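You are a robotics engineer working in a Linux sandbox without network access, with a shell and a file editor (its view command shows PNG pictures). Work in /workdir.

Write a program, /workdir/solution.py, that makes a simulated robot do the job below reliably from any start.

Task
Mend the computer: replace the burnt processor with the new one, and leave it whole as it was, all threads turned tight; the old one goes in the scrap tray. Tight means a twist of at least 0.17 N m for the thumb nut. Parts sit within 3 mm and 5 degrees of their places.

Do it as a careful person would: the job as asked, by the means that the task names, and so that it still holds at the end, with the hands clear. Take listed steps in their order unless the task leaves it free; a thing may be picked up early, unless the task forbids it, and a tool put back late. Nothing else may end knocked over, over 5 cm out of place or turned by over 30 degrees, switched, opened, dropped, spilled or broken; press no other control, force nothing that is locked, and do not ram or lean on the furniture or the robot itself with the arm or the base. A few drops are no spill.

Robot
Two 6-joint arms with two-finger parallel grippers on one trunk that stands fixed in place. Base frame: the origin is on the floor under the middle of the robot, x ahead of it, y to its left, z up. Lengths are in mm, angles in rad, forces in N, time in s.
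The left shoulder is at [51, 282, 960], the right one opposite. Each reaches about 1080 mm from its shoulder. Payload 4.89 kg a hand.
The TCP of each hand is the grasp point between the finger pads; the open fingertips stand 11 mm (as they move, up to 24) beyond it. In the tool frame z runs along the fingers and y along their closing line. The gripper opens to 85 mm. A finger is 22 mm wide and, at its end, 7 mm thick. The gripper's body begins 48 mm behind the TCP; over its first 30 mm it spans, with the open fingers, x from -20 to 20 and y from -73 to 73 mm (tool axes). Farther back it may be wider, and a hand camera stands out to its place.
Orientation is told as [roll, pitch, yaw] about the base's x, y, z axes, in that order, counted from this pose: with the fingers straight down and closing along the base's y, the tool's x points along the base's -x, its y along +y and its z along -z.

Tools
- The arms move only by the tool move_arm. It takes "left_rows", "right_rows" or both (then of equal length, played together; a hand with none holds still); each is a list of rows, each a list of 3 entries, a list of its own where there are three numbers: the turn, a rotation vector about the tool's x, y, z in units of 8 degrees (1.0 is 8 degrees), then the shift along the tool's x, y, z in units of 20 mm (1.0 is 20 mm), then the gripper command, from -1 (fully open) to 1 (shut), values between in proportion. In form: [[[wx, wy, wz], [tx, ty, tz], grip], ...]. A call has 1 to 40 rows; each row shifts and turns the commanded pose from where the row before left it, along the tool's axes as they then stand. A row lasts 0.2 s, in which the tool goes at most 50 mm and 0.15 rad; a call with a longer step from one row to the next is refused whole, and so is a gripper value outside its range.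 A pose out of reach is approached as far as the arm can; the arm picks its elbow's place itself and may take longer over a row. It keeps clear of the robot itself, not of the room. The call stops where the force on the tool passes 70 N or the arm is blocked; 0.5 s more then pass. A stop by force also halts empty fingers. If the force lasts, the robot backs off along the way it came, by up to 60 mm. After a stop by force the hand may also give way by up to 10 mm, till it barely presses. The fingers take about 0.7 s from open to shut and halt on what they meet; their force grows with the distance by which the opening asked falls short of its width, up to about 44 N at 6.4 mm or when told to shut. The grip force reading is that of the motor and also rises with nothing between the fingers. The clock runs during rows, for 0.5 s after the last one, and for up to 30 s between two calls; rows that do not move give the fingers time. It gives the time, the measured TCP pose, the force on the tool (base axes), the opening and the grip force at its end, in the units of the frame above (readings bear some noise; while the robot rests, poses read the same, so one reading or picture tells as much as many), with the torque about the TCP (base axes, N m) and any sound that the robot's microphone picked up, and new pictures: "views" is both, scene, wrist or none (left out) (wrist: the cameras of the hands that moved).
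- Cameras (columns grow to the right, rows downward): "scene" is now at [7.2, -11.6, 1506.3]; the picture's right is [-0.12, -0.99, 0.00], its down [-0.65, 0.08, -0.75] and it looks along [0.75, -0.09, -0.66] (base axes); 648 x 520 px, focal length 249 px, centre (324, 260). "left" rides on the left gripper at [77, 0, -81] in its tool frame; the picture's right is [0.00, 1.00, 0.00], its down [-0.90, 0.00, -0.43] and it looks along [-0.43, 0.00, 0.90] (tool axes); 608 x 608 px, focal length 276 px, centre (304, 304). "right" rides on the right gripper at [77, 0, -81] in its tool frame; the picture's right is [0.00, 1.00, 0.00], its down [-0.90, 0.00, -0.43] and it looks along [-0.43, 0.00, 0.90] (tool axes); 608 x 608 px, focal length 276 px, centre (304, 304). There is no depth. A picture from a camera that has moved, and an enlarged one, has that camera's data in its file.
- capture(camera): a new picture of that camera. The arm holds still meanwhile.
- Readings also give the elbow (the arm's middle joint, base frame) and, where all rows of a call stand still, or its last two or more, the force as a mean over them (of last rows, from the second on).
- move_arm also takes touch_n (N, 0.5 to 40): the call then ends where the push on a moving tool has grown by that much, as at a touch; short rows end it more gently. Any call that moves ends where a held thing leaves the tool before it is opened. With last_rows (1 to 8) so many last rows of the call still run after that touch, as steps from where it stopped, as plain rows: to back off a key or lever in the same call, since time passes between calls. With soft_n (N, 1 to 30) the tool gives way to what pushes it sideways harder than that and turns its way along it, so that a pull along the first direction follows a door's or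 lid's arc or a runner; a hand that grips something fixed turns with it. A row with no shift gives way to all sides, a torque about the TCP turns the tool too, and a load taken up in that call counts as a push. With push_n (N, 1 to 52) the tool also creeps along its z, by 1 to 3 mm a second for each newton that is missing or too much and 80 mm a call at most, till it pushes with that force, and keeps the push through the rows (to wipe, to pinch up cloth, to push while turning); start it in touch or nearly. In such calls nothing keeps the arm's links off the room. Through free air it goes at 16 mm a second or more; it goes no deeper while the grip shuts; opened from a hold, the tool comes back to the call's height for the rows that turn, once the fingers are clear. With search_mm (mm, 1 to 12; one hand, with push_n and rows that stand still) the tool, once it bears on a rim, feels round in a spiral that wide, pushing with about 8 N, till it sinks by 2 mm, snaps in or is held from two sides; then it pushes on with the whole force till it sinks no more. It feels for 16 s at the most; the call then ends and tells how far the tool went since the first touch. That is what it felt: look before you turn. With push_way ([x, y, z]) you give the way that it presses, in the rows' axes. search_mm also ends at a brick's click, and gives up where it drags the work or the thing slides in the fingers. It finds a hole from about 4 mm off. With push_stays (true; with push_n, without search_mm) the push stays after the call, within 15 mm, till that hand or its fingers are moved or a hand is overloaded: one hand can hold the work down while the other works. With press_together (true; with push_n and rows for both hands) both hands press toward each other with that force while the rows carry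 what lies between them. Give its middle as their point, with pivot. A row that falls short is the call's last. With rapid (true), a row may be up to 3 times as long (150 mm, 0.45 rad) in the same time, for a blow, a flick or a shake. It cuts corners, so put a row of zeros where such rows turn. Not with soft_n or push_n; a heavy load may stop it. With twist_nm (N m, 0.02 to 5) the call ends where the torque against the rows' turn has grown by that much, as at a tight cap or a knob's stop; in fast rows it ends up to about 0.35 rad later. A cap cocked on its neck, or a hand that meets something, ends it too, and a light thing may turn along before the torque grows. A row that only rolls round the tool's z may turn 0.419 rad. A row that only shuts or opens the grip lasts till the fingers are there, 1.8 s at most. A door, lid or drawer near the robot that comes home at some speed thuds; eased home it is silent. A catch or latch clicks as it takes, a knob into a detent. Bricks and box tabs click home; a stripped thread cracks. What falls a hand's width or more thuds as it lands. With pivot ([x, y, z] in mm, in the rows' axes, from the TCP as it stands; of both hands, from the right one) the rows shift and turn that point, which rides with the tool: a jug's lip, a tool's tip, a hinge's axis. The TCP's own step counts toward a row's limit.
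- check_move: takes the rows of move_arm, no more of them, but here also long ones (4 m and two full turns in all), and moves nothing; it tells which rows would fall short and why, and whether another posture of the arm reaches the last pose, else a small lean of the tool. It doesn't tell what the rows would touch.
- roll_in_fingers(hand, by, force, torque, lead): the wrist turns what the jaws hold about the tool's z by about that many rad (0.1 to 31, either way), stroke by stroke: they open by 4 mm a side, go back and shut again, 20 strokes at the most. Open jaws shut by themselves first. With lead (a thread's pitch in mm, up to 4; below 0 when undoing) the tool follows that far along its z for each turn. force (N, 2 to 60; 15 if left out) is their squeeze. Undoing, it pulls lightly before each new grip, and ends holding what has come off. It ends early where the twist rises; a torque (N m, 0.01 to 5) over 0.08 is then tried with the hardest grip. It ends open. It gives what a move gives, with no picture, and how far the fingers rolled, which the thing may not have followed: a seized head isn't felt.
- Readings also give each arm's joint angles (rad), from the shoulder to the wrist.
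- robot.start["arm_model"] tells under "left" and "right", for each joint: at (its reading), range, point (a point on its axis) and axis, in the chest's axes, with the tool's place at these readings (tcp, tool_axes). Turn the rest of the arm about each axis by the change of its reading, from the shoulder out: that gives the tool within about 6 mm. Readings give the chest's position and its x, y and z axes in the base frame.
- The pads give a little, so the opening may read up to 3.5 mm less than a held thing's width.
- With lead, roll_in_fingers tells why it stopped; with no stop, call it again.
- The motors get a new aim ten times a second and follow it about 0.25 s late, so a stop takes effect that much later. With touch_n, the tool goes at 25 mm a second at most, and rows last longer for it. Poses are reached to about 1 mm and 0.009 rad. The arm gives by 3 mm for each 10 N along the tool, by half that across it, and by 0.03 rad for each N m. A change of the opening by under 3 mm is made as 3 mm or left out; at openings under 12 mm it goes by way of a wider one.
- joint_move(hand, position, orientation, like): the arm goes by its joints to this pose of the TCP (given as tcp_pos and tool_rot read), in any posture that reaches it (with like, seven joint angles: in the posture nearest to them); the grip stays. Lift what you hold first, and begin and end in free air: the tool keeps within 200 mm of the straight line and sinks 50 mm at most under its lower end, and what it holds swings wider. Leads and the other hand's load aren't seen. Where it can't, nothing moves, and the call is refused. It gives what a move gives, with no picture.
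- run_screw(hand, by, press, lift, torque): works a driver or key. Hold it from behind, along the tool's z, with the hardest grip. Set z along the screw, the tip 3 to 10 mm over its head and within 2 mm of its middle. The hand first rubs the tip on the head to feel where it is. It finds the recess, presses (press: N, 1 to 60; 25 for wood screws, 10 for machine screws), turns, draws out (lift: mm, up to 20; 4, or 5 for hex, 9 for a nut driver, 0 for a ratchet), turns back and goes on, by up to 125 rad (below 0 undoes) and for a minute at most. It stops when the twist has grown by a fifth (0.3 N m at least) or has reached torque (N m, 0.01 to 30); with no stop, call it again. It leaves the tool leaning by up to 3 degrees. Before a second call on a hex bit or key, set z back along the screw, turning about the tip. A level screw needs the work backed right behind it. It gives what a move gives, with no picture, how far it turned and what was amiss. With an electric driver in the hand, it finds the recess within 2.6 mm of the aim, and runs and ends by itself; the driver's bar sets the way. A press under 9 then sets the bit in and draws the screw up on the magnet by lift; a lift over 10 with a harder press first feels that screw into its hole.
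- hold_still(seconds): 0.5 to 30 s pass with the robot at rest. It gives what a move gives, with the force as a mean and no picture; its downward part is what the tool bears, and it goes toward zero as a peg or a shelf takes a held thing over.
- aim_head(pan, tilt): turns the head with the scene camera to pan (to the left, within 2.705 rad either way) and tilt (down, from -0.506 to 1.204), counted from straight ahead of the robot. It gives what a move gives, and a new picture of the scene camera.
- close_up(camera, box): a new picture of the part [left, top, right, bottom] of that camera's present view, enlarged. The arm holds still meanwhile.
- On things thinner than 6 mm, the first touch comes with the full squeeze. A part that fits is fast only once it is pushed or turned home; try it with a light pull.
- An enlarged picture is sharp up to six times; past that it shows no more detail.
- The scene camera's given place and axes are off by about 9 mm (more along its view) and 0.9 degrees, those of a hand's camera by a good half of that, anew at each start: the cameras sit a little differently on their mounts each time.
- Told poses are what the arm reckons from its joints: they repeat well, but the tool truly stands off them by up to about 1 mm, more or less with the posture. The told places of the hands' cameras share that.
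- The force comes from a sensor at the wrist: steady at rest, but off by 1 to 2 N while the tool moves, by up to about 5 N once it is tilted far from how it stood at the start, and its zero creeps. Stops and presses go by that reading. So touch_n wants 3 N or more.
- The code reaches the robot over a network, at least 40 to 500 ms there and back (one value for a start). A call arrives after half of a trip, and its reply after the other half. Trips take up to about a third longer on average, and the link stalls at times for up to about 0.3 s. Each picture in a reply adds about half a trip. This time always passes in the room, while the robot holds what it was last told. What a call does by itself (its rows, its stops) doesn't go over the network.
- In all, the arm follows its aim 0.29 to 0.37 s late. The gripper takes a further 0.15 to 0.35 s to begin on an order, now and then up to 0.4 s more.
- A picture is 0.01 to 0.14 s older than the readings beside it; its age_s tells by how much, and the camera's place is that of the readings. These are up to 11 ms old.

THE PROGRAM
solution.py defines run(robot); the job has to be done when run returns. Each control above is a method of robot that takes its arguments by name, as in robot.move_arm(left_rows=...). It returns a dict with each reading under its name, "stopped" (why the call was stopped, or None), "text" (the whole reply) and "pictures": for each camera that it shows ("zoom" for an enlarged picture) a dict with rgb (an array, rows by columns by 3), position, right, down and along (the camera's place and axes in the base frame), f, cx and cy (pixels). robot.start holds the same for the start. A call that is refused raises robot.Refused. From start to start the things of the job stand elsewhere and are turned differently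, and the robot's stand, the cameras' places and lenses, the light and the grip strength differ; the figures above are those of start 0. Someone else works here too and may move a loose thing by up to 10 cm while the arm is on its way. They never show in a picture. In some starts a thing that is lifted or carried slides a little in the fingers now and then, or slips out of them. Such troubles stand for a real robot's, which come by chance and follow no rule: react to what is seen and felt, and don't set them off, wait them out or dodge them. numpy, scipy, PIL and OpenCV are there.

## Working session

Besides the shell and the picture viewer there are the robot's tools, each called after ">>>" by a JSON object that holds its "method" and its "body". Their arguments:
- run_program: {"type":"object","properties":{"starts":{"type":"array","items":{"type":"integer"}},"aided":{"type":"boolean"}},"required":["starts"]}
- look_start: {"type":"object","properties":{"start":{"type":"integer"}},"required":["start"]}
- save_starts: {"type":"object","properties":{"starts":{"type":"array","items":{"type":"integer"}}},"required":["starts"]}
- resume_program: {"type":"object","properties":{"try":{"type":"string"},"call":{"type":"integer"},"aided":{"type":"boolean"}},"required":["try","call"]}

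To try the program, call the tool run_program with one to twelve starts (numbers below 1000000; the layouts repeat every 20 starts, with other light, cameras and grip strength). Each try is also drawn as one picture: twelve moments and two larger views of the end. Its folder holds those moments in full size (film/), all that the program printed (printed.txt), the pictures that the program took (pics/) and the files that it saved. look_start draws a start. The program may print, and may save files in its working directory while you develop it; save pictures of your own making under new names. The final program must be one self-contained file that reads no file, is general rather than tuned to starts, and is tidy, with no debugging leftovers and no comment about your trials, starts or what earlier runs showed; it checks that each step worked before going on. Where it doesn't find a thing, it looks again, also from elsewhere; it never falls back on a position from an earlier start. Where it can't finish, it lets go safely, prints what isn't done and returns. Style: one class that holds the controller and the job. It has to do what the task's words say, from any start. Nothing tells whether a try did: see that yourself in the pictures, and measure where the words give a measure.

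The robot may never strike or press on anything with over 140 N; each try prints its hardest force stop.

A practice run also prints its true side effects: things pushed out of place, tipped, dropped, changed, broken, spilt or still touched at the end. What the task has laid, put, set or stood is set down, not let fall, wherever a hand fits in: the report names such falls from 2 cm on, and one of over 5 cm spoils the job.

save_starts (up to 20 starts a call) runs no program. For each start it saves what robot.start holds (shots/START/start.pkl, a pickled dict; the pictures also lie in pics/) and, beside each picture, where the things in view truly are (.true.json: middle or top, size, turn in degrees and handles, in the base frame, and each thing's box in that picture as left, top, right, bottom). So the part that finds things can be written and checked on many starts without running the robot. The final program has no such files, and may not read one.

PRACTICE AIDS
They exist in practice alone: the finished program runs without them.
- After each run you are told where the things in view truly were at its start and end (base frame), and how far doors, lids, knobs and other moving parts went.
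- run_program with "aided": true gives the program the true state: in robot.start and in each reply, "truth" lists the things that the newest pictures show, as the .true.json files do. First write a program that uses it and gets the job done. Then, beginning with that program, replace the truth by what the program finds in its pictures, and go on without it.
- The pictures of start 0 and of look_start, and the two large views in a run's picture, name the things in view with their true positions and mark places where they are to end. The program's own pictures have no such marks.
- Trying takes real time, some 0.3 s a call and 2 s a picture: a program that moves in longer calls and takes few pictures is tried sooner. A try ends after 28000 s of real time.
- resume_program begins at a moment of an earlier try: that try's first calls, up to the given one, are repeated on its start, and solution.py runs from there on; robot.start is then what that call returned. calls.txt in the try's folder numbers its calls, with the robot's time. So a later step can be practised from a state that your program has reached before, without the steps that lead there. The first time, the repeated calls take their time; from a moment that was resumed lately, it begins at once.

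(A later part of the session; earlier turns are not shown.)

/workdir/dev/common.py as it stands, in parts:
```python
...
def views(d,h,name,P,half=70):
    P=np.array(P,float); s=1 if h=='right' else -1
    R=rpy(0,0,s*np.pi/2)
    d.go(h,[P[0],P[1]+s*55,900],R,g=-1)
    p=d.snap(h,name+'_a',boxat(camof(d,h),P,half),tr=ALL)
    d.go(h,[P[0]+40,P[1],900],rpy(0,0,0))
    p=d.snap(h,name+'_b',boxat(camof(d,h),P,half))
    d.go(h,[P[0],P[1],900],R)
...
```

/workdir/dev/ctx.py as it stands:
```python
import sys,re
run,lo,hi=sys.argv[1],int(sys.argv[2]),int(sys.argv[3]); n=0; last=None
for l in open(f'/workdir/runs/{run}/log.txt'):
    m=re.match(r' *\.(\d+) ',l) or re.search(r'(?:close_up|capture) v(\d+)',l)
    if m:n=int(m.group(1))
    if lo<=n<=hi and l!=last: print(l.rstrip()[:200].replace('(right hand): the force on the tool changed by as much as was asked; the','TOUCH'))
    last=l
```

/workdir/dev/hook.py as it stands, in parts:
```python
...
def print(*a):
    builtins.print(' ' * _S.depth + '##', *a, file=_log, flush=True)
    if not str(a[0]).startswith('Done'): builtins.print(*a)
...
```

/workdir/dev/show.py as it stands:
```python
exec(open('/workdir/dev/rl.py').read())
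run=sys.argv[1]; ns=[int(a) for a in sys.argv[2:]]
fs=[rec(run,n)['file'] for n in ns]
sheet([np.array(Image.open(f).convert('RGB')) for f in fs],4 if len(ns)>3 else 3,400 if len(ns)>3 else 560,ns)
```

```bash
cd /workdir; python3 dev/ctx.py 014_start10 304 326; echo; python3 dev/ctx.py 014_start10 412 426;  echo; python3 dev/ctx.py 014_start0 406 420
```

```text
   < close_up v304
  < check_hold None hold [0.3 0.0 -22.3 y-90.2 l-0.0,-0.0] at [-60.0 -0.8 41.5 y0.3 l0.1,0.3]
 < hover True
 > touch_down [-59.9 -0.5 24.2 y0.0 l0.0,0.0]
  .305 t577 l n2 {'touch_n': 6} p[805.4, 29.1, 809.6] r[0.005, -0.002, 1.58] F[-0.3, -0.4, -0.4] Tz0.0 o40.0
   .306 t579 l n8 {'touch_n': 4.5} p[804.9, 29.6, 798.5] r[0.005, -0.002, 1.58] F[-0.1, -0.1, -0.4] Tz-0.04 o40.0 row 7 (left hand): the force on the tool changed by as much as was asked; the c
   .307 t580 l n3 {'touch_n': 4.5} p[805.7, 29.5, 797.3] r[0.005, -0.004, 1.578] F[0.0, 1.0, -0.6] Tz0.0 o40.0 row 3 (left hand): the force on the tool changed by as much as was asked; the c
  < lower 5.71 at [-59.4 -1.2 48.2 y90.4 l0.2,0.3] goal [-59.9 -0.8 42.5 y90.2 l-0.0,0.0]
 < touch_down 1.71
< insert True
.308 t581 l n1  p[805.7, 29.4, 797.3] r[0.005, -0.004, 1.578] F[0.3, 0.3, 0.0] Tz0.01 o50.8
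> locate new processor
 > inspect new processor [-59.6 -0.8 25.9 y0.2 l0.2,0.3]
  .309 t582 l n1  p[805.2, 29.3, 814.5] r[0.002, -0.002, 1.578] F[0.3, 0.0, -0.2] Tz-0.01 o50.8
  .310 t583 l n4  p[806.1, 55.8, 880.0] r[0.002, -0.002, 1.578] F[0.2, -0.1, -0.9] Tz-0.01 o50.8
  < close_up v311
  < refine ([-60.0 0.1 24.2 y0.1 l0.0,0.0],0.97) (v311)
  < turned_to_mark [-60.0 0.1 24.2 y0.1 l0.0,0.0]
  .312 t589 l n23  p[805.3, 3.5, 877.5] r[0.0, 0.005, -1.576] F[0.2, 0.8, -0.2] Tz0.01 o50.8
  < close_up v313
  < refine ([-59.4 -0.7 24.2 y0.1 l0.0,0.0],0.91) (v313)
  < turned_to_mark [-59.4 -0.7 24.2 y0.1 l0.0,0.0]
   < refine ([-59.7 -0.2 26.0 y0.2 l0.0,0.0],0.88) (v311,v313)
  < confirm True [-59.7 -0.2 26.0 y0.2 l0.0,0.0]
 < inspect True [-59.7 -0.2 26.0 y0.2 l0.0,0.0]
< locate None
> follow_board
 > locate mainboard
  > inspect mainboard [-60.0 -0.2 0.0 y-0.0 l0.0,0.0]
   .314 t591 l n3  p[798.4, 32.2, 941.1] r[0.175, -0.089, -1.571] F[0.3, 0.2, -0.9] Tz0.01 o50.8
   < close_up v315
   < refine ([-59.9 -0.0 0.0 y0.1 l0.0,0.0],0.88) (v315)
   .316 t594 l n12  p[802.7, 36.4, 941.8] r[-0.094, -0.176, 0.008] F[-0.1, -0.5, 0.1] Tz0.01 o50.8
   < close_up v317
   < refine ([-60.1 -0.2 0.0 y0.0 l0.0,0.0],0.80) (v317)
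    < refine ([-60.0 -0.1 0.0 y0.1 l0.0,0.0],0.82) (v315,v317)
   < confirm True [-60.0 -0.1 0.0 y0.1 l0.0,0.0]
  < inspect True [-60.0 -0.1 0.0 y0.1 l0.0,0.0]
 < locate None
< follow_board None
> locate new processor
 > inspect new processor [-59.7 -0.2 26.0 y0.2 l0.0,0.0]
  .318 t598 l n12  p[804.7, 57.1, 880.5] r[0.005, -0.007, 1.567] F[-0.7, -0.5, -0.4] Tz0.01 o50.8
  < close_up v319
  < refine ([-60.0 -0.4 24.2 y-0.0 l0.0,0.0],0.86) (v319)
  < turned_to_mark [-60.0 -0.4 24.2 y-0.0 l0.0,0.0]
  .320 t603 l n23  p[804.8, 3.5, 877.9] r[-0.007, 0.0, -1.576] F[-0.1, 0.0, 0.1] Tz0.0 o50.8
  < close_up v321
  < refine ([-59.6 -0.3 24.2 y0.2 l0.0,0.0],0.93) (v321)
  < turned_to_mark [-59.6 -0.3 24.2 y0.2 l0.0,0.0]
   < refine ([-59.9 -0.3 24.2 y-0.1 l0.0,0.0],0.86) (v319,v321)
  < confirm True [-59.9 -0.3 24.2 y-0.1 l0.0,0.0]
 < inspect True [-59.9 -0.3 24.2 y-0.1 l0.0,0.0]
< locate None
## Done: fit the new processor
> locate cooler
 > inspect cooler [-54.8 -184.4 0.5 y0.1 l0.0,0.1]
  .322 t608 l n19  p[538.9, 430.1, 1027.2] r[-0.006, -0.007, 0.002] F[0.1, -0.6, -0.4] Tz0.01 o50.8
  .323 t612 r n16  p[836.2, -154.3, 888.5] r[-0.001, -0.004, 0.002] F[-0.5, -0.5, 0.5] Tz0.03 o51.7
  < close_up v324
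  < refine ([-54.2 -183.3 0.0 y0.1 l0.0,0.0],0.76) (v324)
  .325 t617 r n12  p[810.2, -180.5, 886.3] r[0.007, 0.0, -1.567] F[0.1, 0.3, -0.2] Tz0.04 o51.7
  < close_up v326
  < refine ([-55.3 -183.7 0.0 y0.1 l0.0,0.0],0.82) (v326)
   < refine ([-54.8 -183.6 0.0 y0.1 l0.0,0.0],0.75) (v324,v326)
  < confirm True [-54.8 -183.6 0.0 y0.1 l0.0,0.0]
 < inspect True [-54.8 -183.6 0.0 y0.1 l0.0,0.0]
< locate None
< plan (right,[0.0 0.0 30.7 y-90.0 l0.0,0.0])
> pick cooler right [0.0 0.0 30.7 y-90.0 l0.0,0.0]
 > grip cooler right [0.0 0.0 30.7 y-90.0 l0.0,0.0] None

  .412 t751 l n1  p[805.4, 72.0, 874.9] r[-0.009, 0.002, 2.52] F[0.3, -0.2, -0.9] Tz-0.02 o24.0
  .413 t752 l n1 {'touch_n': 6} p[806.3, 71.9, 872.8] r[-0.009, 0.0, 2.52] F[0.0, -0.2, -0.3] Tz0.0 o24.0
   < close_up v414
  < check_hold None hold [-0.9 -0.0 -28.3 y0.1 l-0.2,0.1] at [-57.9 40.9 95.4 y144.5 l0.5,-0.5]
 < hover True
 > touch_down [-58.7 41.2 74.7 y144.8 l0.3,-0.3]
  .415 t753 l n2 {'touch_n': 6} p[805.2, 71.9, 869.9] r[-0.009, 0.002, 2.52] F[0.2, 0.1, -0.4] Tz0.01 o24.0
   .416 t755 l n9 {'touch_n': 4.5} p[805.3, 72.0, 861.4] r[-0.009, 0.0, 2.52] F[0.0, -0.2, 0.6] Tz0.01 o24.0 row 6 (left hand): the force on the tool changed by as much as was asked; the c
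   .417 t756 l n6 {'touch_n': 4.5} p[805.2, 72.1, 861.3] r[-0.009, 0.0, 2.52] F[0.2, -0.3, 0.5] Tz0.01 o24.0 row 3 (left hand): the force on the tool changed by as much as was asked; the c
  < lower 13.15 at [-59.9 41.4 112.2 y144.3 l0.4,-0.3] goal [-59.4 41.6 99.0 y144.6 l0.2,-0.1]
 < touch_down 9.15
 .418 t758 l n3 {'touch_n': 18} p[805.3, 72.2, 872.6] r[-0.009, 0.0, 2.52] F[0.3, -0.3, -0.8] Tz0.0 o24.0
 > follow_board
  > locate mainboard
   > inspect mainboard [-60.0 -0.2 0.0 y-0.0 l0.0,0.0]
    .419 t758 l n1  p[805.3, 72.1, 874.7] r[-0.009, 0.002, 2.52] F[0.3, -0.1, -0.9] Tz-0.01 o24.0
    .420 t760 l n7  p[829.3, 65.9, 943.6] r[0.0, 0.0, 1.569] F[-0.1, 0.0, -0.8] Tz-0.01 o24.0
    < close_up v421
    < refine ([-60.4 -0.3 0.0 y-0.0 l0.0,0.0],0.91) (v421)
    .422 t764 l n12  p[844.0, 36.4, 949.2] r[-0.092, -0.183, 0.0] F[0.3, -0.7, -0.6] Tz0.0 o24.0
    < close_up v423
    < refine ([-59.8 -0.4 0.0 y-0.0 l0.0,0.0],0.86) (v423)
     < refine ([-60.0 -0.3 0.0 y-0.0 l0.0,0.0],0.85) (v421,v423)
    < confirm True [-60.0 -0.3 0.0 y-0.0 l0.0,0.0]
   < inspect True [-60.0 -0.3 0.0 y-0.0 l0.0,0.0]
  < locate None
 < follow_board None
 > hover [-58.3 41.1 74.7 y144.8 l0.3,-0.3] 20.50
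  .424 t769 l n19  p[806.1, 71.9, 874.3] r[-0.009, 0.002, 2.531] F[0.4, -0.1, -1.0] Tz0.01 o24.0
  .425 t770 l n1 {'touch_n': 6} p[805.7, 72.2, 872.8] r[-0.009, 0.002, 2.529] F[0.3, -0.3, -1.2] Tz0.01 o24.0
   < close_up v426
  < check_hold None hold [-0.8 -0.0 -28.5 y0.1 l-0.2,0.1] at [-58.6 41.3 95.2 y145.0 l0.4,-0.6]
 < hover True
 > touch_down [-58.3 41.1 74.7 y144.8 l0.3,-0.3]

  .406 t741 r n1  p[754.9, -77.2, 873.7] r[-0.005, 0.007, 3.082] F[-0.6, -0.1, -1.0] Tz-0.05 o25.2
  .407 t742 r n1 {'touch_n': 6} p[754.8, -77.4, 871.7] r[-0.005, 0.007, 3.082] F[-0.5, -0.5, -0.8] Tz-0.04 o25.2
   < close_up v408
  < check_hold None hold [-0.1 0.0 -28.3 y-90.4 l0.2,0.2] at [-58.8 42.9 95.4 y86.2 l0.1,-0.7]
 < hover True
 > touch_down [-59.6 42.4 74.7 y86.3 l-0.0,-0.4]
  .409 t743 r n2 {'touch_n': 6} p[754.7, -77.2, 868.9] r[-0.005, 0.005, 3.082] F[-0.4, -0.3, -0.6] Tz-0.02 o25.2
   .410 t745 r n9 {'touch_n': 4.5} p[754.6, -77.5, 860.4] r[-0.004, 0.005, 3.082] F[-1.0, -0.9, 0.1] Tz0.0 o25.2 row 6 TOUCH
   .411 t746 r n6 {'touch_n': 4.5} p[754.4, -77.6, 860.2] r[-0.005, 0.005, 3.082] F[-1.1, -0.8, 0.5] Tz-0.01 o25.2 row 3 TOUCH
  < lower 13.20 at [-59.5 42.6 112.2 y176.6 l0.3,-0.4] goal [-59.7 42.3 99.0 y176.7 l0.2,-0.2]
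 < touch_down 9.20
 .412 t748 r n3 {'touch_n': 18} p[754.3, -77.7, 871.8] r[-0.005, 0.007, 3.082] F[-0.6, -0.1, -1.0] Tz-0.04 o25.2
 > follow_board
  > locate mainboard
   > inspect mainboard [-59.8 -0.1 0.0 y0.1 l0.0,0.0]
    .413 t749 r n1  p[754.4, -77.7, 873.7] r[-0.005, 0.007, 3.082] F[-0.8, 0.1, -1.1] Tz-0.04 o25.2
    .414 t752 r n11  p[779.4, -84.5, 942.9] r[0.002, -0.002, 1.569] F[-0.4, -0.3, -1.1] Tz-0.05 o25.2
    < close_up v415
    < refine ([-59.5 0.2 0.0 y-0.0 l0.0,0.0],0.87) (v415)
    .416 t753 r n3  p[714.0, -111.5, 935.8] r[-0.375, -0.146, 1.599] F[-0.8, -0.7, -1.0] Tz-0.01 o24.9
    < close_up v417
    < refine ([-59.8 0.3 0.0 y0.0 l0.0,0.0],0.85) (v417)
     < refine ([-59.6 0.2 0.0 y-0.0 l0.0,0.0],0.86) (v415,v417)
    < confirm True [-59.6 0.2 0.0 y-0.0 l0.0,0.0]
   < inspect True [-59.6 0.2 0.0 y-0.0 l0.0,0.0]
  < locate None
 < follow_board None
 > hover [-59.6 42.4 74.7 y86.3 l-0.0,-0.4] 20.50
  .418 t757 r n12  p[754.7, -76.8, 873.4] r[-0.005, 0.002, 3.08] F[-0.5, -0.1, -0.6] Tz-0.03 o24.9
  .419 t758 r n1 {'touch_n': 6} p[754.8, -76.8, 871.3] r[-0.005, 0.002, 3.079] F[-0.3, -0.3, -0.5] Tz-0.03 o24.9
   < close_up v420
  < check_hold None hold [-0.1 0.0 -28.3 y-90.4 l0.2,0.2] at [-58.9 43.5 95.0 y86.0 l0.1,-0.4]
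 < hover True
 > touch_down [-59.6 42.4 74.7 y86.3 l-0.0,-0.4]
```

```bash
cd /workdir; cat > dev/ins.py <<'E'
import sys,re
for run in sys.argv[1:]:
    L=open(f'/workdir/runs/{run}/log.txt').read().split('\n'); name=None; out=[]; ins=False
    for l in L:
        if '> pick' in l: name=' '.join(l.split()[2:5])
        if '> insert' in l: ins=True; res=[]
        if ins and '< touch_down' in l: res.append(l.split()[2][:4])
        if '< insert' in l: ins=False; out.append('%s:%s%s'%(name.replace(' processor','').replace('clamp ','').split('[')[0].replace(' right','R').replace(' left','L'),','.join(res),'' if 'True' in l else ' FAIL'))
    print(run,' | '.join(out))
E
python3 dev/ins.py 014_start{0,1,2,3,4,5,6,7,8,10,11}; python3 dev/show.py 014_start3 374 383 388 399; python3 dev/ctx.py 014_start10 395 560 | grep -E 'check_hold|touch_down|lower|run_down|grip |confirm True' | cut -c1-150
```

```text
014_start0 newL:-0.1 | coolerR :0.28 | fanR :0.05 | barL:-0.2 | first nutR:9.19,9.20,5.97 | second nutR:5.98
014_start1 newL:-0.0 | coolerR :0.20 | fanL :-0.2 | barR:-0.4 | first nutL:5.63 | second nutL:5.81
014_start2 newL:-0.5 | coolerR :0.29 | fanL :0.01 | barR:-0.1 | first nutL:6.40 | second nutL:6.31
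014_start3 newL:0.04 | coolerR :0.10 | fanL :-0.2 | barR:0.20 | first nutL:5.75 | second nutL:6.38
014_start4 newL:-0.4 | coolerR :0.35 | fanL :-0.2 | barL:-0.1 | first nutL:8.54,5.94 | second nutR:5.88
014_start5 newL:0.48 | coolerL :0.04 | fanL :-0.1 | barR:-0.6 | first nutL:6.83 | second nutL:5.97
014_start6 newL:5.29,5.29,-0.2 | coolerL :0.40 | fanR :0.03 | barL:-0.4 | first nutL:5.93 | second nutL:8.92,5.90
014_start7 newL:4.45,6.32,4.26,6.26,6.37,4.24,-0.8 | coolerR :0.17 | fanL :0.03 | barR:-0.8 | first nutL:5.76 | second nutL:6.04
014_start8 newL:0.02 | coolerL :0.08 | fanR :-0.0 | barR:0.08 | first nutL:5.95 | second nutL:5.29
014_start10 newL:1.71 | coolerR :0.63 | fanL :-0.0 | barL:-0.2 | first nutL:9.26,9.15,9.67,10.4,9.34,6.13 | second nutR:8.88,9.01,8.89,10.0,9.52,5.79
014_start11 newL:-0.1 | coolerR :0.44 | fanL :0.03 | barL:-0.1 | first nutL:5.83 | second nutR:9.00,5.68
  < confirm True [-130.7 130.3 0.0 y0.4 l0.0,0.0]
 > grip first nut left [0.0 0.0 29.0 y0.0 l0.0,0.0] None
  < confirm True [-130.6 130.2 0.0 y0.4 l0.0,0.0]
  < lower 0.05 at [-130.2 130.0 29.0 y0.2 l0.2,-0.1] goal [-130.6 130.2 29.0 y0.4 l0.0,0.0]
 < grip True hold [-0.4 0.0 -28.9 y0.1 l-0.2,0.1]
  < check_hold None hold [-0.7 -0.0 -28.6 y0.1 l-0.2,0.1] at [-58.9 40.7 96.0 y144.5 l0.4,-0.6]
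 > touch_down [-59.2 41.3 74.7 y144.7 l0.3,-0.3]
  < lower 13.26 at [-59.7 41.2 112.6 y144.3 l0.4,-0.3] goal [-59.8 41.6 99.3 y144.6 l0.2,-0.1]
 < touch_down 9.26
  < check_hold None hold [-0.9 -0.0 -28.3 y0.1 l-0.2,0.1] at [-57.9 40.9 95.4 y144.5 l0.5,-0.5]
 > touch_down [-58.7 41.2 74.7 y144.8 l0.3,-0.3]
  < lower 13.15 at [-59.9 41.4 112.2 y144.3 l0.4,-0.3] goal [-59.4 41.6 99.0 y144.6 l0.2,-0.1]
 < touch_down 9.15
    < confirm True [-60.0 -0.3 0.0 y-0.0 l0.0,0.0]
  < check_hold None hold [-0.8 -0.0 -28.5 y0.1 l-0.2,0.1] at [-58.6 41.3 95.2 y145.0 l0.4,-0.6]
 > touch_down [-58.3 41.1 74.7 y144.8 l0.3,-0.3]
  < lower 13.67 at [-59.1 41.8 112.9 y144.8 l0.3,-0.4] goal [-59.0 41.4 99.2 y144.6 l0.2,-0.1]
 < touch_down 9.67
  < check_hold None hold [-0.8 -0.0 -28.5 y0.1 l-0.2,0.1] at [-58.5 41.6 94.9 y145.0 l0.4,-0.6]
 > touch_down [-57.5 41.2 74.7 y144.8 l0.3,-0.3]
  < lower 14.49 at [-58.3 41.6 113.7 y144.8 l0.3,-0.4] goal [-58.2 41.5 99.2 y144.6 l0.2,-0.1]
 < touch_down 10.49
  < check_hold None hold [-0.7 -0.0 -28.6 y0.1 l-0.2,0.1] at [-58.5 41.6 95.3 y145.0 l0.4,-0.6]
 > touch_down [-58.5 42.2 74.7 y144.8 l0.3,-0.3]
  < lower 13.34 at [-59.5 42.7 112.7 y144.8 l0.3,-0.4] goal [-59.1 42.4 99.3 y144.6 l0.2,-0.1]
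 < touch_down 9.34
  < check_hold None hold [-0.8 -0.0 -28.4 y0.1 l-0.2,0.1] at [-58.5 41.4 95.3 y145.0 l0.4,-0.6]
 > touch_down [-59.7 41.2 74.7 y144.8 l0.3,-0.3]
  < lower 10.13 at [-60.6 41.8 109.3 y144.8 l0.4,-0.4] goal [-60.4 41.6 99.1 y144.6 l0.2,-0.1]
 < touch_down 6.13
> run_down
< run_down None
  < confirm True [-60.0 41.3 76.3 y-79.9 l0.0,0.0]
   < confirm True [-59.9 -0.5 0.0 y0.0 l0.0,0.0]
  < confirm True [-60.1 41.5 74.7 y-79.9 l0.0,0.0]
  < confirm True [-130.6 -155.6 0.0 y0.3 l0.0,0.0]
 > grip second nut right [0.0 0.0 29.0 y0.0 l0.0,0.0] None
  < confirm True [-130.5 -155.6 0.0 y0.3 l0.0,0.0]
  < lower -0.03 at [-129.9 -155.2 28.9 y0.2 l0.2,-0.1] goal [-130.5 -155.6 29.0 y0.3 l0.0,0.0]
 < grip True hold [-0.6 0.0 -28.9 y-0.1 l-0.2,0.1]
  < check_hold None hold [-0.5 -0.2 -28.7 y-0.1 l-0.2,0.1] at [-59.1 -41.7 96.2 y179.9 l0.4,-0.2]
 > touch_down [-58.6 -42.5 74.7 y179.9 l0.3,-0.2]
  < lower 12.88 at [-59.5 -41.9 112.3 y180.0 l0.2,-0.1] goal [-59.1 -42.8 99.4 y180.0 l0.2,-0.1]
 < touch_down 8.88
  < check_hold None hold [-0.4 -0.2 -28.8 y-0.1 l-0.2,0.1] at [-58.9 -41.9 95.7 y179.9 l0.4,-0.2]
 > touch_down [-59.0 -42.0 74.7 y179.9 l0.3,-0.2]
  < lower 13.01 at [-59.7 -42.3 112.5 y180.0 l0.2,-0.1] goal [-59.4 -42.3 99.5 y180.0 l0.2,-0.1]
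 < touch_down 9.01
    < confirm True [-59.9 0.0 0.0 y0.1 l0.0,0.0]
  < check_hold None hold [-0.4 -0.2 -28.8 y-0.1 l-0.2,0.1] at [-59.3 -42.0 95.1 y179.9 l0.5,-0.1]
 > touch_down [-59.1 -42.0 74.7 y179.9 l0.3,-0.2]
  < lower 12.89 at [-59.9 -42.2 112.4 y180.0 l0.3,0.0] goal [-59.5 -42.3 99.5 y-180.0 l0.2,-0.1]
 < touch_down 8.89
  < check_hold None hold [-0.4 -0.2 -28.8 y-0.1 l-0.2,0.1] at [-58.6 -41.9 94.8 y179.9 l0.5,-0.1]
 > touch_down [-58.1 -42.1 74.7 y179.9 l0.3,-0.2]
  < lower 14.05 at [-58.1 -42.6 113.5 y180.0 l0.3,0.0] goal [-58.6 -42.4 99.5 y180.0 l0.2,-0.1]
 < touch_down 10.05
  < check_hold None hold [-0.5 -0.2 -28.7 y-0.1 l-0.2,0.1] at [-58.4 -41.9 95.0 y179.9 l0.5,-0.1]
 > touch_down [-59.0 -41.1 74.7 y179.9 l0.3,-0.2]
  < lower 13.52 at [-59.4 -41.5 112.9 y180.0 l0.3,0.0] goal [-59.5 -41.3 99.4 y180.0 l0.2,-0.1]
 < touch_down 9.52
  < check_hold None hold [-0.5 -0.2 -28.7 y-0.1 l-0.2,0.1] at [-58.7 -41.8 94.9 y179.9 l0.5,-0.1]
 > touch_down [-59.9 -42.1 74.7 y179.9 l0.3,-0.2]
```

View /tmp/m.png

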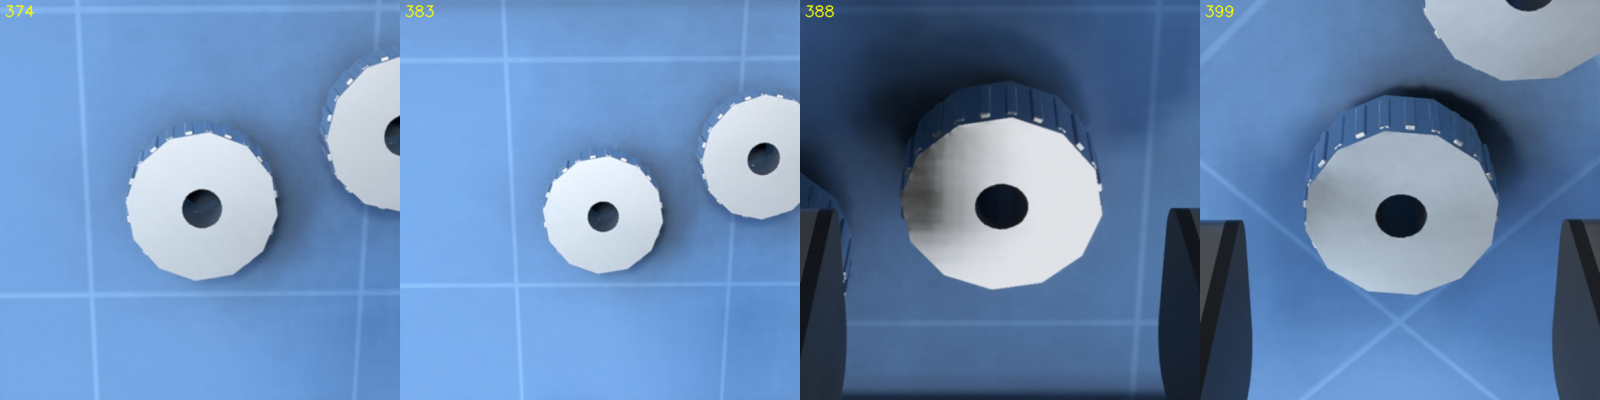

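```bash
cd /workdir; for s in 7 6; do awk '/Done: scrap the burnt/{f=1} /Done: fit the new/{f=0} f' runs/014_start$s/log.txt | grep -E 'check_hold|touch_down|< lower|grip |confirm True|read_socket|touch_n.: 4.5' | cut -c1-160; echo; done; for s in 0 1 2 3 4 5 6 7 8 10 11; do grep -E '< calibrate' runs/014_start$s/log.txt | cut -c1-200;  grep -h '< read_socket' runs/014_start$s/log.txt; done
```

```text
> read_socket
  < confirm True [-60.0 0.3 0.0 y-0.0 l0.0,0.0]
< read_socket None [-60.0 0.3 0.0 y-0.0 l0.0,0.0]
  < confirm True [90.6 170.1 8.0 y0.0 l0.0,0.0]
 > grip new processor left [0.0 0.0 19.9 y-90.0 l0.0,0.0] None
  < confirm True [90.5 170.1 8.0 y-0.0 l0.0,0.0]
  < lower -0.11 at [90.8 170.3 27.8 y-89.9 l-0.3,-0.1] goal [90.5 170.1 27.9 y-90.0 l0.0,0.0]
 < grip True hold [-0.0 0.0 -20.1 y89.9 l-0.1,0.3]
  < check_hold None hold [1.1 0.1 -21.0 y90.4 l2.7,-1.6] at [-59.9 -0.2 40.9 y0.5 l-1.8,-2.8]
 > touch_down [-60.0 0.3 24.2 y-0.0 l0.0,0.0]
   .293 t599 l n7 {'touch_n': 4.5} p[756.0, 30.7, 797.9] r[-0.042, 0.023, -1.58] F[0.7, 0.2, 1.6] Tz0.0 o40.0 row 6 (left hand): the force on the tool changed b
   .294 t600 l n4 {'touch_n': 4.5} p[756.0, 30.7, 797.9] r[-0.044, 0.023, -1.581] F[0.6, -0.2, 1.8] Tz0.01 o40.0 row 3 (left hand): the force on the tool change
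  < lower 8.45 at [-58.8 0.7 49.7 y-90.6 l1.4,2.5] goal [-59.1 0.7 41.2 y-90.5 l1.6,2.7]
 < touch_down 4.45 
  < check_hold None hold [1.1 0.1 -21.1 y90.5 l2.7,-1.6] at [-60.0 0.6 41.6 y0.0 l-0.2,-0.3]
 > touch_down [-60.0 0.3 24.2 y-0.0 l0.0,0.0]
   .301 t612 l n8 {'touch_n': 4.5} p[755.8, 31.0, 799.8] r[-0.042, 0.023, -1.579] F[0.7, -0.6, 1.4] Tz0.02 o40.0 row 7 (left hand): the force on the tool change
   .302 t613 l n5 {'touch_n': 4.5} p[755.8, 31.0, 799.8] r[-0.042, 0.023, -1.579] F[0.2, -0.7, 1.9] Tz0.02 o40.0 row 3 (left hand): the force on the tool change
  < lower 10.32 at [-59.0 1.0 51.6 y-90.5 l1.4,2.4] goal [-59.1 0.8 41.3 y-90.5 l1.6,2.7]
 < touch_down 6.32 
    < confirm True [-59.9 0.3 0.0 y0.0 l0.0,0.0]
  < check_hold None hold [1.1 0.0 -21.1 y90.4 l2.7,-1.6] at [-59.3 -0.0 41.2 y0.2 l-0.2,-0.2]
 > touch_down [-60.0 0.3 24.2 y-0.0 l0.0,0.0]
   .313 t635 l n8 {'touch_n': 4.5} p[755.3, 30.6, 797.8] r[-0.045, 0.025, -1.576] F[0.7, -0.9, 0.8] Tz-0.01 o40.0 row 7 (left hand): the force on the tool chang
   .314 t636 l n4 {'touch_n': 4.5} p[755.3, 30.7, 797.8] r[-0.043, 0.024, -1.576] F[0.7, -0.6, 1.2] Tz-0.01 o40.0 row 3 (left hand): the force on the tool chang
  < lower 8.26 at [-59.5 0.7 49.6 y-90.3 l1.4,2.5] goal [-59.1 0.8 41.3 y-90.5 l1.6,2.7]
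 < touch_down 4.26 
  < check_hold None hold [1.1 0.1 -21.1 y90.4 l2.7,-1.6] at [-60.6 0.5 42.0 y0.2 l-0.2,-0.2]
 > touch_down [-59.0 0.3 24.2 y-0.0 l0.0,0.0]
   .321 t648 l n8 {'touch_n': 4.5} p[756.6, 31.1, 799.8] r[-0.043, 0.024, -1.576] F[0.3, -0.1, 1.7] Tz-0.01 o40.0 row 6 (left hand): the force on the tool chang
   .322 t649 l n5 {'touch_n': 4.5} p[756.7, 31.2, 799.8] r[-0.043, 0.024, -1.576] F[0.5, -0.6, 1.8] Tz-0.01 o40.0 row 3 (left hand): the force on the tool chang
  < lower 10.26 at [-58.1 1.2 51.6 y-90.3 l1.4,2.5] goal [-58.1 0.8 41.3 y-90.5 l1.6,2.7]
 < touch_down 6.26 
  < check_hold None hold [1.1 0.1 -21.1 y90.5 l2.7,-1.6] at [-60.5 0.8 42.2 y0.2 l-0.2,-0.2]
 > touch_down [-60.0 1.3 24.2 y-0.0 l0.0,0.0]
   .329 t661 l n8 {'touch_n': 4.5} p[755.5, 32.2, 799.9] r[-0.043, 0.024, -1.576] F[0.4, -0.2, 2.3] Tz0.03 o40.0 row 7 (left hand): the force on the tool change
   .330 t662 l n5 {'touch_n': 4.5} p[755.6, 32.2, 799.9] r[-0.043, 0.024, -1.576] F[1.0, 0.0, 1.6] Tz0.02 o40.0 row 3 (left hand): the force on the tool changed
  < lower 10.37 at [-59.2 2.2 51.7 y-90.3 l1.4,2.5] goal [-59.1 1.8 41.3 y-90.5 l1.6,2.7]
 < touch_down 6.37 
  < check_hold None hold [1.1 0.0 -21.1 y90.5 l2.7,-1.6] at [-60.5 0.9 41.4 y0.2 l-0.2,-0.2]
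 > touch_down [-61.0 0.3 24.2 y-0.0 l0.0,0.0]
   .337 t674 l n8 {'touch_n': 4.5} p[754.1, 30.5, 797.8] r[-0.044, 0.024, -1.585] F[0.7, 0.0, 1.8] Tz0.02 o40.0 row 8 (left hand): the force on the tool changed
   .338 t676 l n4 {'touch_n': 4.5} p[754.1, 30.5, 797.8] r[-0.046, 0.025, -1.585] F[0.4, -0.2, 1.6] Tz0.01 o40.0 row 3 (left hand): the force on the tool change
  < lower 8.24 at [-60.7 0.5 49.6 y-90.8 l1.5,2.6] goal [-60.1 0.8 41.3 y-90.5 l1.6,2.7]
 < touch_down 4.24 
  < check_hold None hold [1.1 0.0 -21.1 y90.5 l2.7,-1.6] at [-60.0 0.4 42.3 y-0.4 l-0.2,-0.2]
 > touch_down [-60.0 -0.7 24.2 y-0.0 l0.0,0.0]
   .345 t688 l n8 {'touch_n': 4.5} p[755.5, 29.6, 792.7] r[-0.044, 0.024, -1.585] F[0.9, -0.2, 2.0] Tz0.03 o40.0 row 8 (left hand): the force on the tool change
  < lower 3.14 at [-59.3 -0.4 44.5 y-90.8 l1.4,2.5] goal [-59.1 -0.2 41.3 y-90.5 l1.6,2.7]
 < touch_down -0.86 
  < confirm True [-59.6 0.3 24.2 y-0.7 l0.0,0.0]

> read_socket
  < confirm True [-60.0 0.5 0.0 y0.0 l0.0,0.0]
< read_socket None [-60.0 0.5 0.0 y0.0 l0.0,0.0]
  < confirm True [89.7 170.7 6.3 y-0.0 l0.0,0.0]
 > grip new processor left [0.0 0.0 19.9 y90.0 l0.0,0.0] None
  < confirm True [89.7 170.4 8.0 y-0.1 l0.0,0.0]
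  < lower 0.47 at [90.1 171.1 28.4 y89.9 l-0.1,0.1] goal [89.7 170.4 27.9 y89.9 l0.0,0.0]
 < grip True hold [-0.6 0.0 -20.5 y-90.0 l-0.2,-0.1]
  < check_hold None hold [-1.1 0.2 -20.4 y-89.8 l-0.2,-0.1] at [-60.1 0.7 42.0 y0.1 l-0.1,0.0]
 > touch_down [-60.0 0.5 24.2 y0.0 l0.0,0.0]
   .290 t659 l n8 {'touch_n': 4.5} p[755.8, -18.5, 799.4] r[0.002, 0.002, 1.569] F[0.3, 0.0, 1.8] Tz0.03 o40.0 row 7 (left hand): the force on the tool changed 
   .291 t660 l n4 {'touch_n': 4.5} p[755.9, -18.4, 799.4] r[0.002, 0.002, 1.569] F[0.2, -0.3, 1.6] Tz0.01 o40.0 row 3 (left hand): the force on the tool changed
  < lower 9.29 at [-59.2 1.8 49.9 y89.9 l-0.1,0.1] goal [-59.7 1.6 40.6 y89.8 l-0.1,0.2]
 < touch_down 5.29 
  < check_hold None hold [-1.1 0.2 -20.4 y-89.8 l-0.2,-0.1] at [-60.3 0.7 41.2 y0.0 l-0.1,-0.1]
 > touch_down [-60.0 0.5 24.2 y0.0 l0.0,0.0]
   .298 t673 l n8 {'touch_n': 4.5} p[755.1, -18.2, 799.4] r[0.002, 0.002, 1.569] F[0.4, 0.1, 1.5] Tz0.05 o40.0 row 7 (left hand): the force on the tool changed 
   .299 t675 l n4 {'touch_n': 4.5} p[755.1, -18.2, 799.4] r[0.002, 0.002, 1.569] F[0.0, 0.3, 1.9] Tz0.04 o40.0 row 3 (left hand): the force on the tool changed 
  < lower 9.29 at [-60.0 2.0 49.9 y89.9 l-0.1,0.1] goal [-59.7 1.6 40.6 y89.9 l-0.1,0.2]
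 < touch_down 5.29 
    < confirm True [-60.1 0.5 0.0 y0.0 l0.0,0.0]
  < check_hold None hold [-0.8 0.2 -20.7 y-90.0 l-1.0,-0.6] at [-60.5 0.2 41.5 y-0.1 l0.6,-0.4]
 > touch_down [-60.0 0.5 24.2 y0.0 l0.0,0.0]
   .310 t698 l n8 {'touch_n': 4.5} p[755.2, -19.2, 794.2] r[0.017, 0.009, 1.571] F[0.1, 0.2, 0.5] Tz0.02 o40.0 row 8 (left hand): the force on the tool changed 
  < lower 3.79 at [-59.9 1.0 44.7 y90.0 l-0.5,1.0] goal [-59.5 1.5 40.9 y90.0 l-0.6,1.0]
 < touch_down -0.21 
  < confirm True [-60.3 0.1 24.2 y-0.2 l0.0,0.0]

< calibrate 11 base [-812.9 121.3 -748.9 y-0.0 l0.1,-0.1] mount [-70.5, 2.4, 73.4]
< calibrate 9 base [-813.4 121.1 -749.3 y-0.0 l-0.0,-0.1] mount [-77.1, 5.4, 79.0]
< read_socket None [-59.6 0.3 0.0 y0.1 l0.0,0.0]
< calibrate 11 base [-814.3 19.3 -748.9 y0.1 l-0.0,-0.0] mount [-71.7, -1.8, 71.2]
< calibrate 10 base [-814.0 20.4 -749.5 y-0.0 l-0.0,-0.0] mount [-79.2, 0.8, 84.1]
< read_socket None [-59.9 0.2 0.0 y-0.0 l0.0,0.0]
< calibrate 11 base [-814.1 20.3 -749.1 y-0.1 l-0.0,-0.0] mount [-68.8, 0.4, 78.4]
< calibrate 10 base [-815.3 19.4 -748.7 y-0.0 l-0.0,0.0] mount [-72.2, -1.2, 85.0]
< read_socket None [-59.4 0.0 0.0 y0.1 l0.0,0.0]
< calibrate 11 base [-814.7 20.1 -748.5 y0.0 l0.0,0.0] mount [-72.8, -3.5, 75.6]
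< calibrate 10 base [-815.6 20.3 -748.7 y0.0 l0.0,0.1] mount [-73.6, -2.4, 77.4]
< read_socket None [-60.0 0.1 0.0 y-0.1 l0.0,0.0]
< calibrate 10 base [-865.4 -29.1 -748.3 y-0.0 l0.0,0.1] mount [-82.5, 4.5, 81.9]
< calibrate 10 base [-864.7 -30.0 -748.3 y0.1 l0.0,0.0] mount [-73.0, -0.3, 78.9]
< read_socket None [-59.7 0.3 0.0 y0.0 l0.0,0.0]
< calibrate 10 base [-814.1 -80.4 -748.9 y0.1 l0.0,-0.0] mount [-80.6, -2.2, 82.3]
< calibrate 11 base [-814.5 -79.6 -748.1 y0.1 l0.0,0.0] mount [-68.3, 2.9, 67.1]
< read_socket None [-60.0 0.3 0.0 y-0.1 l0.0,0.0]
< calibrate 11 base [-814.8 21.0 -748.5 y-0.0 l0.0,0.0] mount [-74.0, -2.1, 76.5]
< calibrate 10 base [-815.4 20.1 -749.3 y-0.0 l-0.0,0.0] mount [-79.8, 5.1, 86.1]
< read_socket None [-60.0 0.5 0.0 y0.0 l0.0,0.0]
< calibrate 10 base [-815.1 -29.5 -748.0 y-0.0 l0.0,0.0] mount [-77.1, -3.5, 71.6]
< calibrate 11 base [-814.9 -29.4 -748.1 y-0.0 l0.0,0.0] mount [-73.5, 3.5, 74.4]
< read_socket None [-60.0 0.3 0.0 y-0.0 l0.0,0.0]
< calibrate 11 base [-815.4 20.0 -748.2 y0.0 l-0.0,0.0] mount [-71.1, -2.1, 83.4]
< calibrate 10 base [-814.5 20.6 -748.9 y-0.0 l0.0,-0.0] mount [-70.1, 1.7, 70.3]
< read_socket None [-60.0 0.5 0.0 y-0.0 l0.0,0.0]
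< calibrate 10 base [-865.2 -28.3 -748.0 y-0.0 l0.1,0.0] mount [-79.2, -0.7, 83.4]
< calibrate 10 base [-865.2 -30.5 -749.0 y-0.1 l-0.0,0.0] mount [-76.1, -2.6, 83.6]
< read_socket None [-59.9 -0.5 0.0 y0.0 l0.0,0.0]
< calibrate 10 base [-863.3 -29.4 -749.3 y0.0 l0.0,-0.1] mount [-83.7, -4.5, 84.8]
< calibrate 10 base [-865.2 -29.9 -748.3 y-0.1 l-0.0,0.0] mount [-78.4, 1.2, 79.0]
< read_socket None [-60.1 0.4 0.0 y0.0 l0.0,0.0]
```

```bash
cd /workdir; cp dev/main.py dev/main_v2.py; cat /tmp/lib_ed.py; cat dev/mk.sh; for s in 0 1 2 3 4 5 6 7 8 10 11; do grep -h -B1 '< pick True' runs/014_start$s/log.txt | grep -o "F\[[^]]*\]" | sed 's/.*, //; s/]//' | tr '\n' ' '; echo; done; python3 - <<'E'
import json
for l in open('/workdir/runs/014_start0/views.jsonl'):
    r=json.loads(l)
    if r['n'] in (6,):
        for t in r['truth']: print(t)
E
grep -n 'Done' runs/014_start0/log.txt | head -9; python3 dev/ctx.py 014_start0 255 272
```

```text
p='/workdir/dev/main.py'
s=open(p).read()
def rep(a,b,cnt=1):
    global s
    assert s.count(a)==cnt,(s.count(a),a)
    s=s.replace(a,b)
def between(a,b,new):
    global s
    assert s.count(a)==1,(s.count(a),a)
    i=s.index(a); j=s.index(b,i+1)
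    s=s[:i]+new+s[j:]
def save(): open(p,'w').write(s)
cat /workdir/dev/main.py /workdir/dev/hook.py > /workdir/solution.py; cd /tmp && python3 -m py_compile /workdir/solution.py && echo built
-0.9 -0.6 -0.5 -0.7 -3.8 -1.3 -0.4 -0.1 -4.0 -1.2 -0.3 -0.9 -0.7 
-0.7 -0.7 -1.0 -0.2 -4.1 -0.4 -0.3 -3.5 0.1 -0.3 0.0 -0.2 
-1.4 -1.1 -1.1 -1.0 -3.8 -0.9 -0.2 -3.8 -0.2 -0.4 -0.5 -0.2 
0.5 0.3 0.4 0.5 -3.6 0.7 -0.8 -3.0 -0.4 -0.4 -1.0 0.2 
-1.3 -1.0 -0.6 -0.6 -3.7 -1.7 -0.5 -0.2 -4.1 -0.4 0.1 1.0 0.2 
-1.0 -0.4 0.0 -0.5 -3.5 -0.1 0.2 -3.4 -0.3 0.0 0.7 -0.2 
-0.8 -0.6 -0.4 0.0 -3.9 -0.9 -0.4 -3.7 -0.3 -0.4 0.1 -0.2 
-0.4 -0.7 -0.4 -0.2 -3.5 0.1 -0.2 -3.8 -0.1 -0.8 -0.1 -0.1 
-0.3 -0.6 -0.1 -0.4 -3.8 -0.1 -0.7 -3.7 0.0 0.0 -0.2 -0.2 
-1.0 -0.2 -0.9 -0.4 -4.2 -1.0 0.0 -0.7 -3.3 0.0 -1.1 -0.8 -0.3 
-0.4 -0.3 -0.4 -0.5 -3.9 0.0 0.3 -0.3 -3.5 -0.1 -0.6 -0.3 0.2 
{'name': 'new processor', 'centre': [905.0, 50.0, 760.0], 'size': [40.0, 40.0, 6.0], 'yaw': -90.0, 'tilt': 0, 'foot_top_z': [757.0, 763.0]}
{'name': 'copper cooler', 'centre': [755.0, -120.0, 798.0], 'size': [100.0, 56.0, 38.0], 'yaw': -90.0, 'tilt': 0, 'foot_top_z': [779.0, 818.0]}
{'name': 'cooler fan', 'centre': [755.0, -120.0, 811.0], 'size': [50.0, 50.0, 12.0], 'yaw': -90.0, 'tilt': 0, 'foot_top_z': [805.0, 817.0]}
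{'name': 'clamp bar', 'centre': [755.0, -120.0, 821.0], 'size': [104.0, 16.0, 6.0], 'yaw': -90.0, 'tilt': 0, 'foot_top_z': [818.0, 824.0]}
{'name': 'thumb nut', 'centre': [755.0, -78.0, 831.0], 'size': [25.0, 24.0, 15.0], 'yaw': -90.0, 'tilt': 0, 'foot_top_z': [824.0, 839.0]}
{'name': 'thumb nut', 'centre': [755.0, -162.0, 831.0], 'size': [25.0, 24.0, 15.0], 'yaw': -90.0, 'tilt': 0, 'foot_top_z': [824.0, 839.0]}
{'name': 'retro scrap', 'top': [915.0, -310.0, 753.0], 'size': [94.0, 79.0], 'yaw': -90.0}
{'name': 'scrap tray', 'centre': [915.0, -310.0, 760.0], 'size': [100.0, 85.0, 22.0], 'yaw': -90.0, 'tilt': 0, 'foot_top_z': [749.0, 771.0]}
{'name': 'computer mainboard', 'centre': [780.0, -130.0, 791.0], 'size': [190.0, 190.0, 85.0], 'yaw': -90.0, 'tilt': 0, 'foot_top_z': [749.0, 834.0]}
{'name': 'computer work board', 'centre': [815.0, -120.0, 748.0], 'size': [550.0, 320.0, 17.0], 'yaw': -90.0, 'tilt': 0, 'foot_top_z': [740.0, 757.0]}
{'name': 'computer leaflet', 'centre': [1122.0, -48.0, 873.0], 'size': [420.0, 193.0, 265.0], 'yaw': -95.0, 'tilt': 0, 'foot_top_z': [740.0, 1005.0]}
129:## Done: find the computer, the new processor and the tray
211:## Done: take off the second nut
294:## Done: take off the first nut
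337:## Done: take off the clamp bar
381:## Done: take off the fan
424:## Done: take off the cooler
511:## Done: scrap the burnt processor
525:## Done: read the mark of the socket
636:## Done: fit the new processor
   .255 t481 r n3 {'touch_n': 4.5} p[913.7, -309.6, 775.4] r[-0.002, 0.056, 0.003] F[-1.0, -0.5, 0.4] Tz-0.01 o40.0 row 3 TOUCH
  < lower 6.32 at [99.8 -189.3 27.3 y0.2 l-0.1,3.1] goal [100.4 -189.0 21.0 y-0.0 l-0.1,3.2]
 < touch_down 2.32
 .256 t482 r n1  p[913.7, -309.6, 775.4] r[-0.002, 0.056, 0.003] F[-0.4, -0.3, -0.1] Tz-0.01 o51.5
< into_tray None
> locate scrap tray
 > inspect scrap tray [100.4 -189.2 0.0 y0.1 l0.0,0.0]
  .257 t483 r n2  p[913.8, -309.6, 813.4] r[-0.002, 0.056, 0.003] F[0.3, -0.5, -0.7] Tz-0.04 o51.5
  .258 t486 r n12  p[914.0, -336.3, 868.6] r[-0.003, 0.003, -1.569] F[-0.2, -0.4, -1.3] Tz-0.02 o51.5
  < close_up v259
  < refine ([100.5 -189.2 0.0 y0.0 l0.0,0.0],0.91) (v259)
  .260 t492 r n23  p[913.7, -282.5, 868.9] r[0.003, 0.002, 1.574] F[-0.6, -1.0, -0.4] Tz-0.03 o51.5
  < close_up v261
  < refine ([100.7 -189.5 0.0 y0.1 l0.0,0.0],1.00) (v261)
   < refine ([100.7 -189.4 0.0 y0.1 l0.0,0.0],0.91) (v259,v261)
  < confirm True [100.7 -189.4 0.0 y0.1 l0.0,0.0]
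 < inspect True [100.7 -189.4 0.0 y0.1 l0.0,0.0]
< locate None
> locate burnt processor
 > inspect burnt processor [99.9 -189.5 6.3 y90.3 l0.0,-0.0]
  .262 t494 r n1  p[913.8, -283.6, 859.5] r[0.003, 0.002, 1.573] F[0.0, -0.5, -0.2] Tz-0.01 o51.5
  < close_up v263
  < refine ([98.8 -189.5 4.0 y90.6 l0.0,0.0],1.00) (v263)
  .264 t499 r n23  p[913.8, -336.4, 857.3] r[0.0, 0.0, -1.566] F[-0.4, -0.4, -0.3] Tz-0.03 o51.5
  < close_up v265
  < refine ([98.7 -189.4 4.0 y90.5 l0.0,0.0],0.98) (v265)
   < refine ([98.7 -189.4 4.0 y90.5 l0.0,0.0],0.98) (v263,v265)
  < confirm True [98.7 -189.4 4.0 y90.5 l0.0,0.0]
 < inspect True [98.7 -189.4 4.0 y90.5 l0.0,0.0]
< locate None
## Done: scrap the burnt processor
> read_socket
 > inspect socket [-59.8 -0.1 0.0 y0.1 l0.0,0.0]
  .266 t502 r n9  p[753.5, -148.1, 875.2] r[0.001, -0.002, -1.564] F[0.1, -0.5, -0.7] Tz-0.03 o51.5
  < close_up v267
  < refine ([-59.8 0.4 0.0 y0.0 l0.0,0.0],0.93) (v267)
  .268 t508 r n23  p[753.7, -93.8, 875.5] r[0.003, -0.005, 1.569] F[-0.5, -0.7, -0.2] Tz-0.02 o51.5
  < close_up v269
  < refine ([-59.4 0.2 0.0 y0.0 l0.0,0.0],0.95) (v269)
   < refine ([-59.6 0.3 0.0 y0.1 l0.0,0.0],0.92) (v267,v269)
  < confirm True [-59.6 0.3 0.0 y0.1 l0.0,0.0]
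 < inspect True [-59.6 0.3 0.0 y0.1 l0.0,0.0]
 < turned_to_mark [-59.6 0.3 0.0 y0.1 l0.0,0.0]
< read_socket None [-59.6 0.3 0.0 y0.1 l0.0,0.0]
## Done: read the mark of the socket
> locate new processor
 > inspect new processor [90.4 170.1 8.0 y0.0 l0.0,0.0]
  .270 t511 r n7  p[869.4, 56.8, 857.1] r[-0.349, -0.181, 1.599] F[-1.0, -0.9, -0.3] Tz-0.02 o51.5
  < close_up v271
  < refine ([93.1 174.3 0.0 y-0.1 l0.0,0.0],0.67) (v271)
  < refine ([92.5 172.6 3.6 y-1.2 l-2.2,-3.9],0.93) (v271)
  < turned_to_mark [92.5 172.6 3.6 y-1.2 l-2.2,-3.9]
  .272 t516 r n22  p[538.8, -430.5, 1028.6] r[0.011, -0.004, -0.005] F[0.0, -0.1, -0.2] Tz-0.03 o51.5
```

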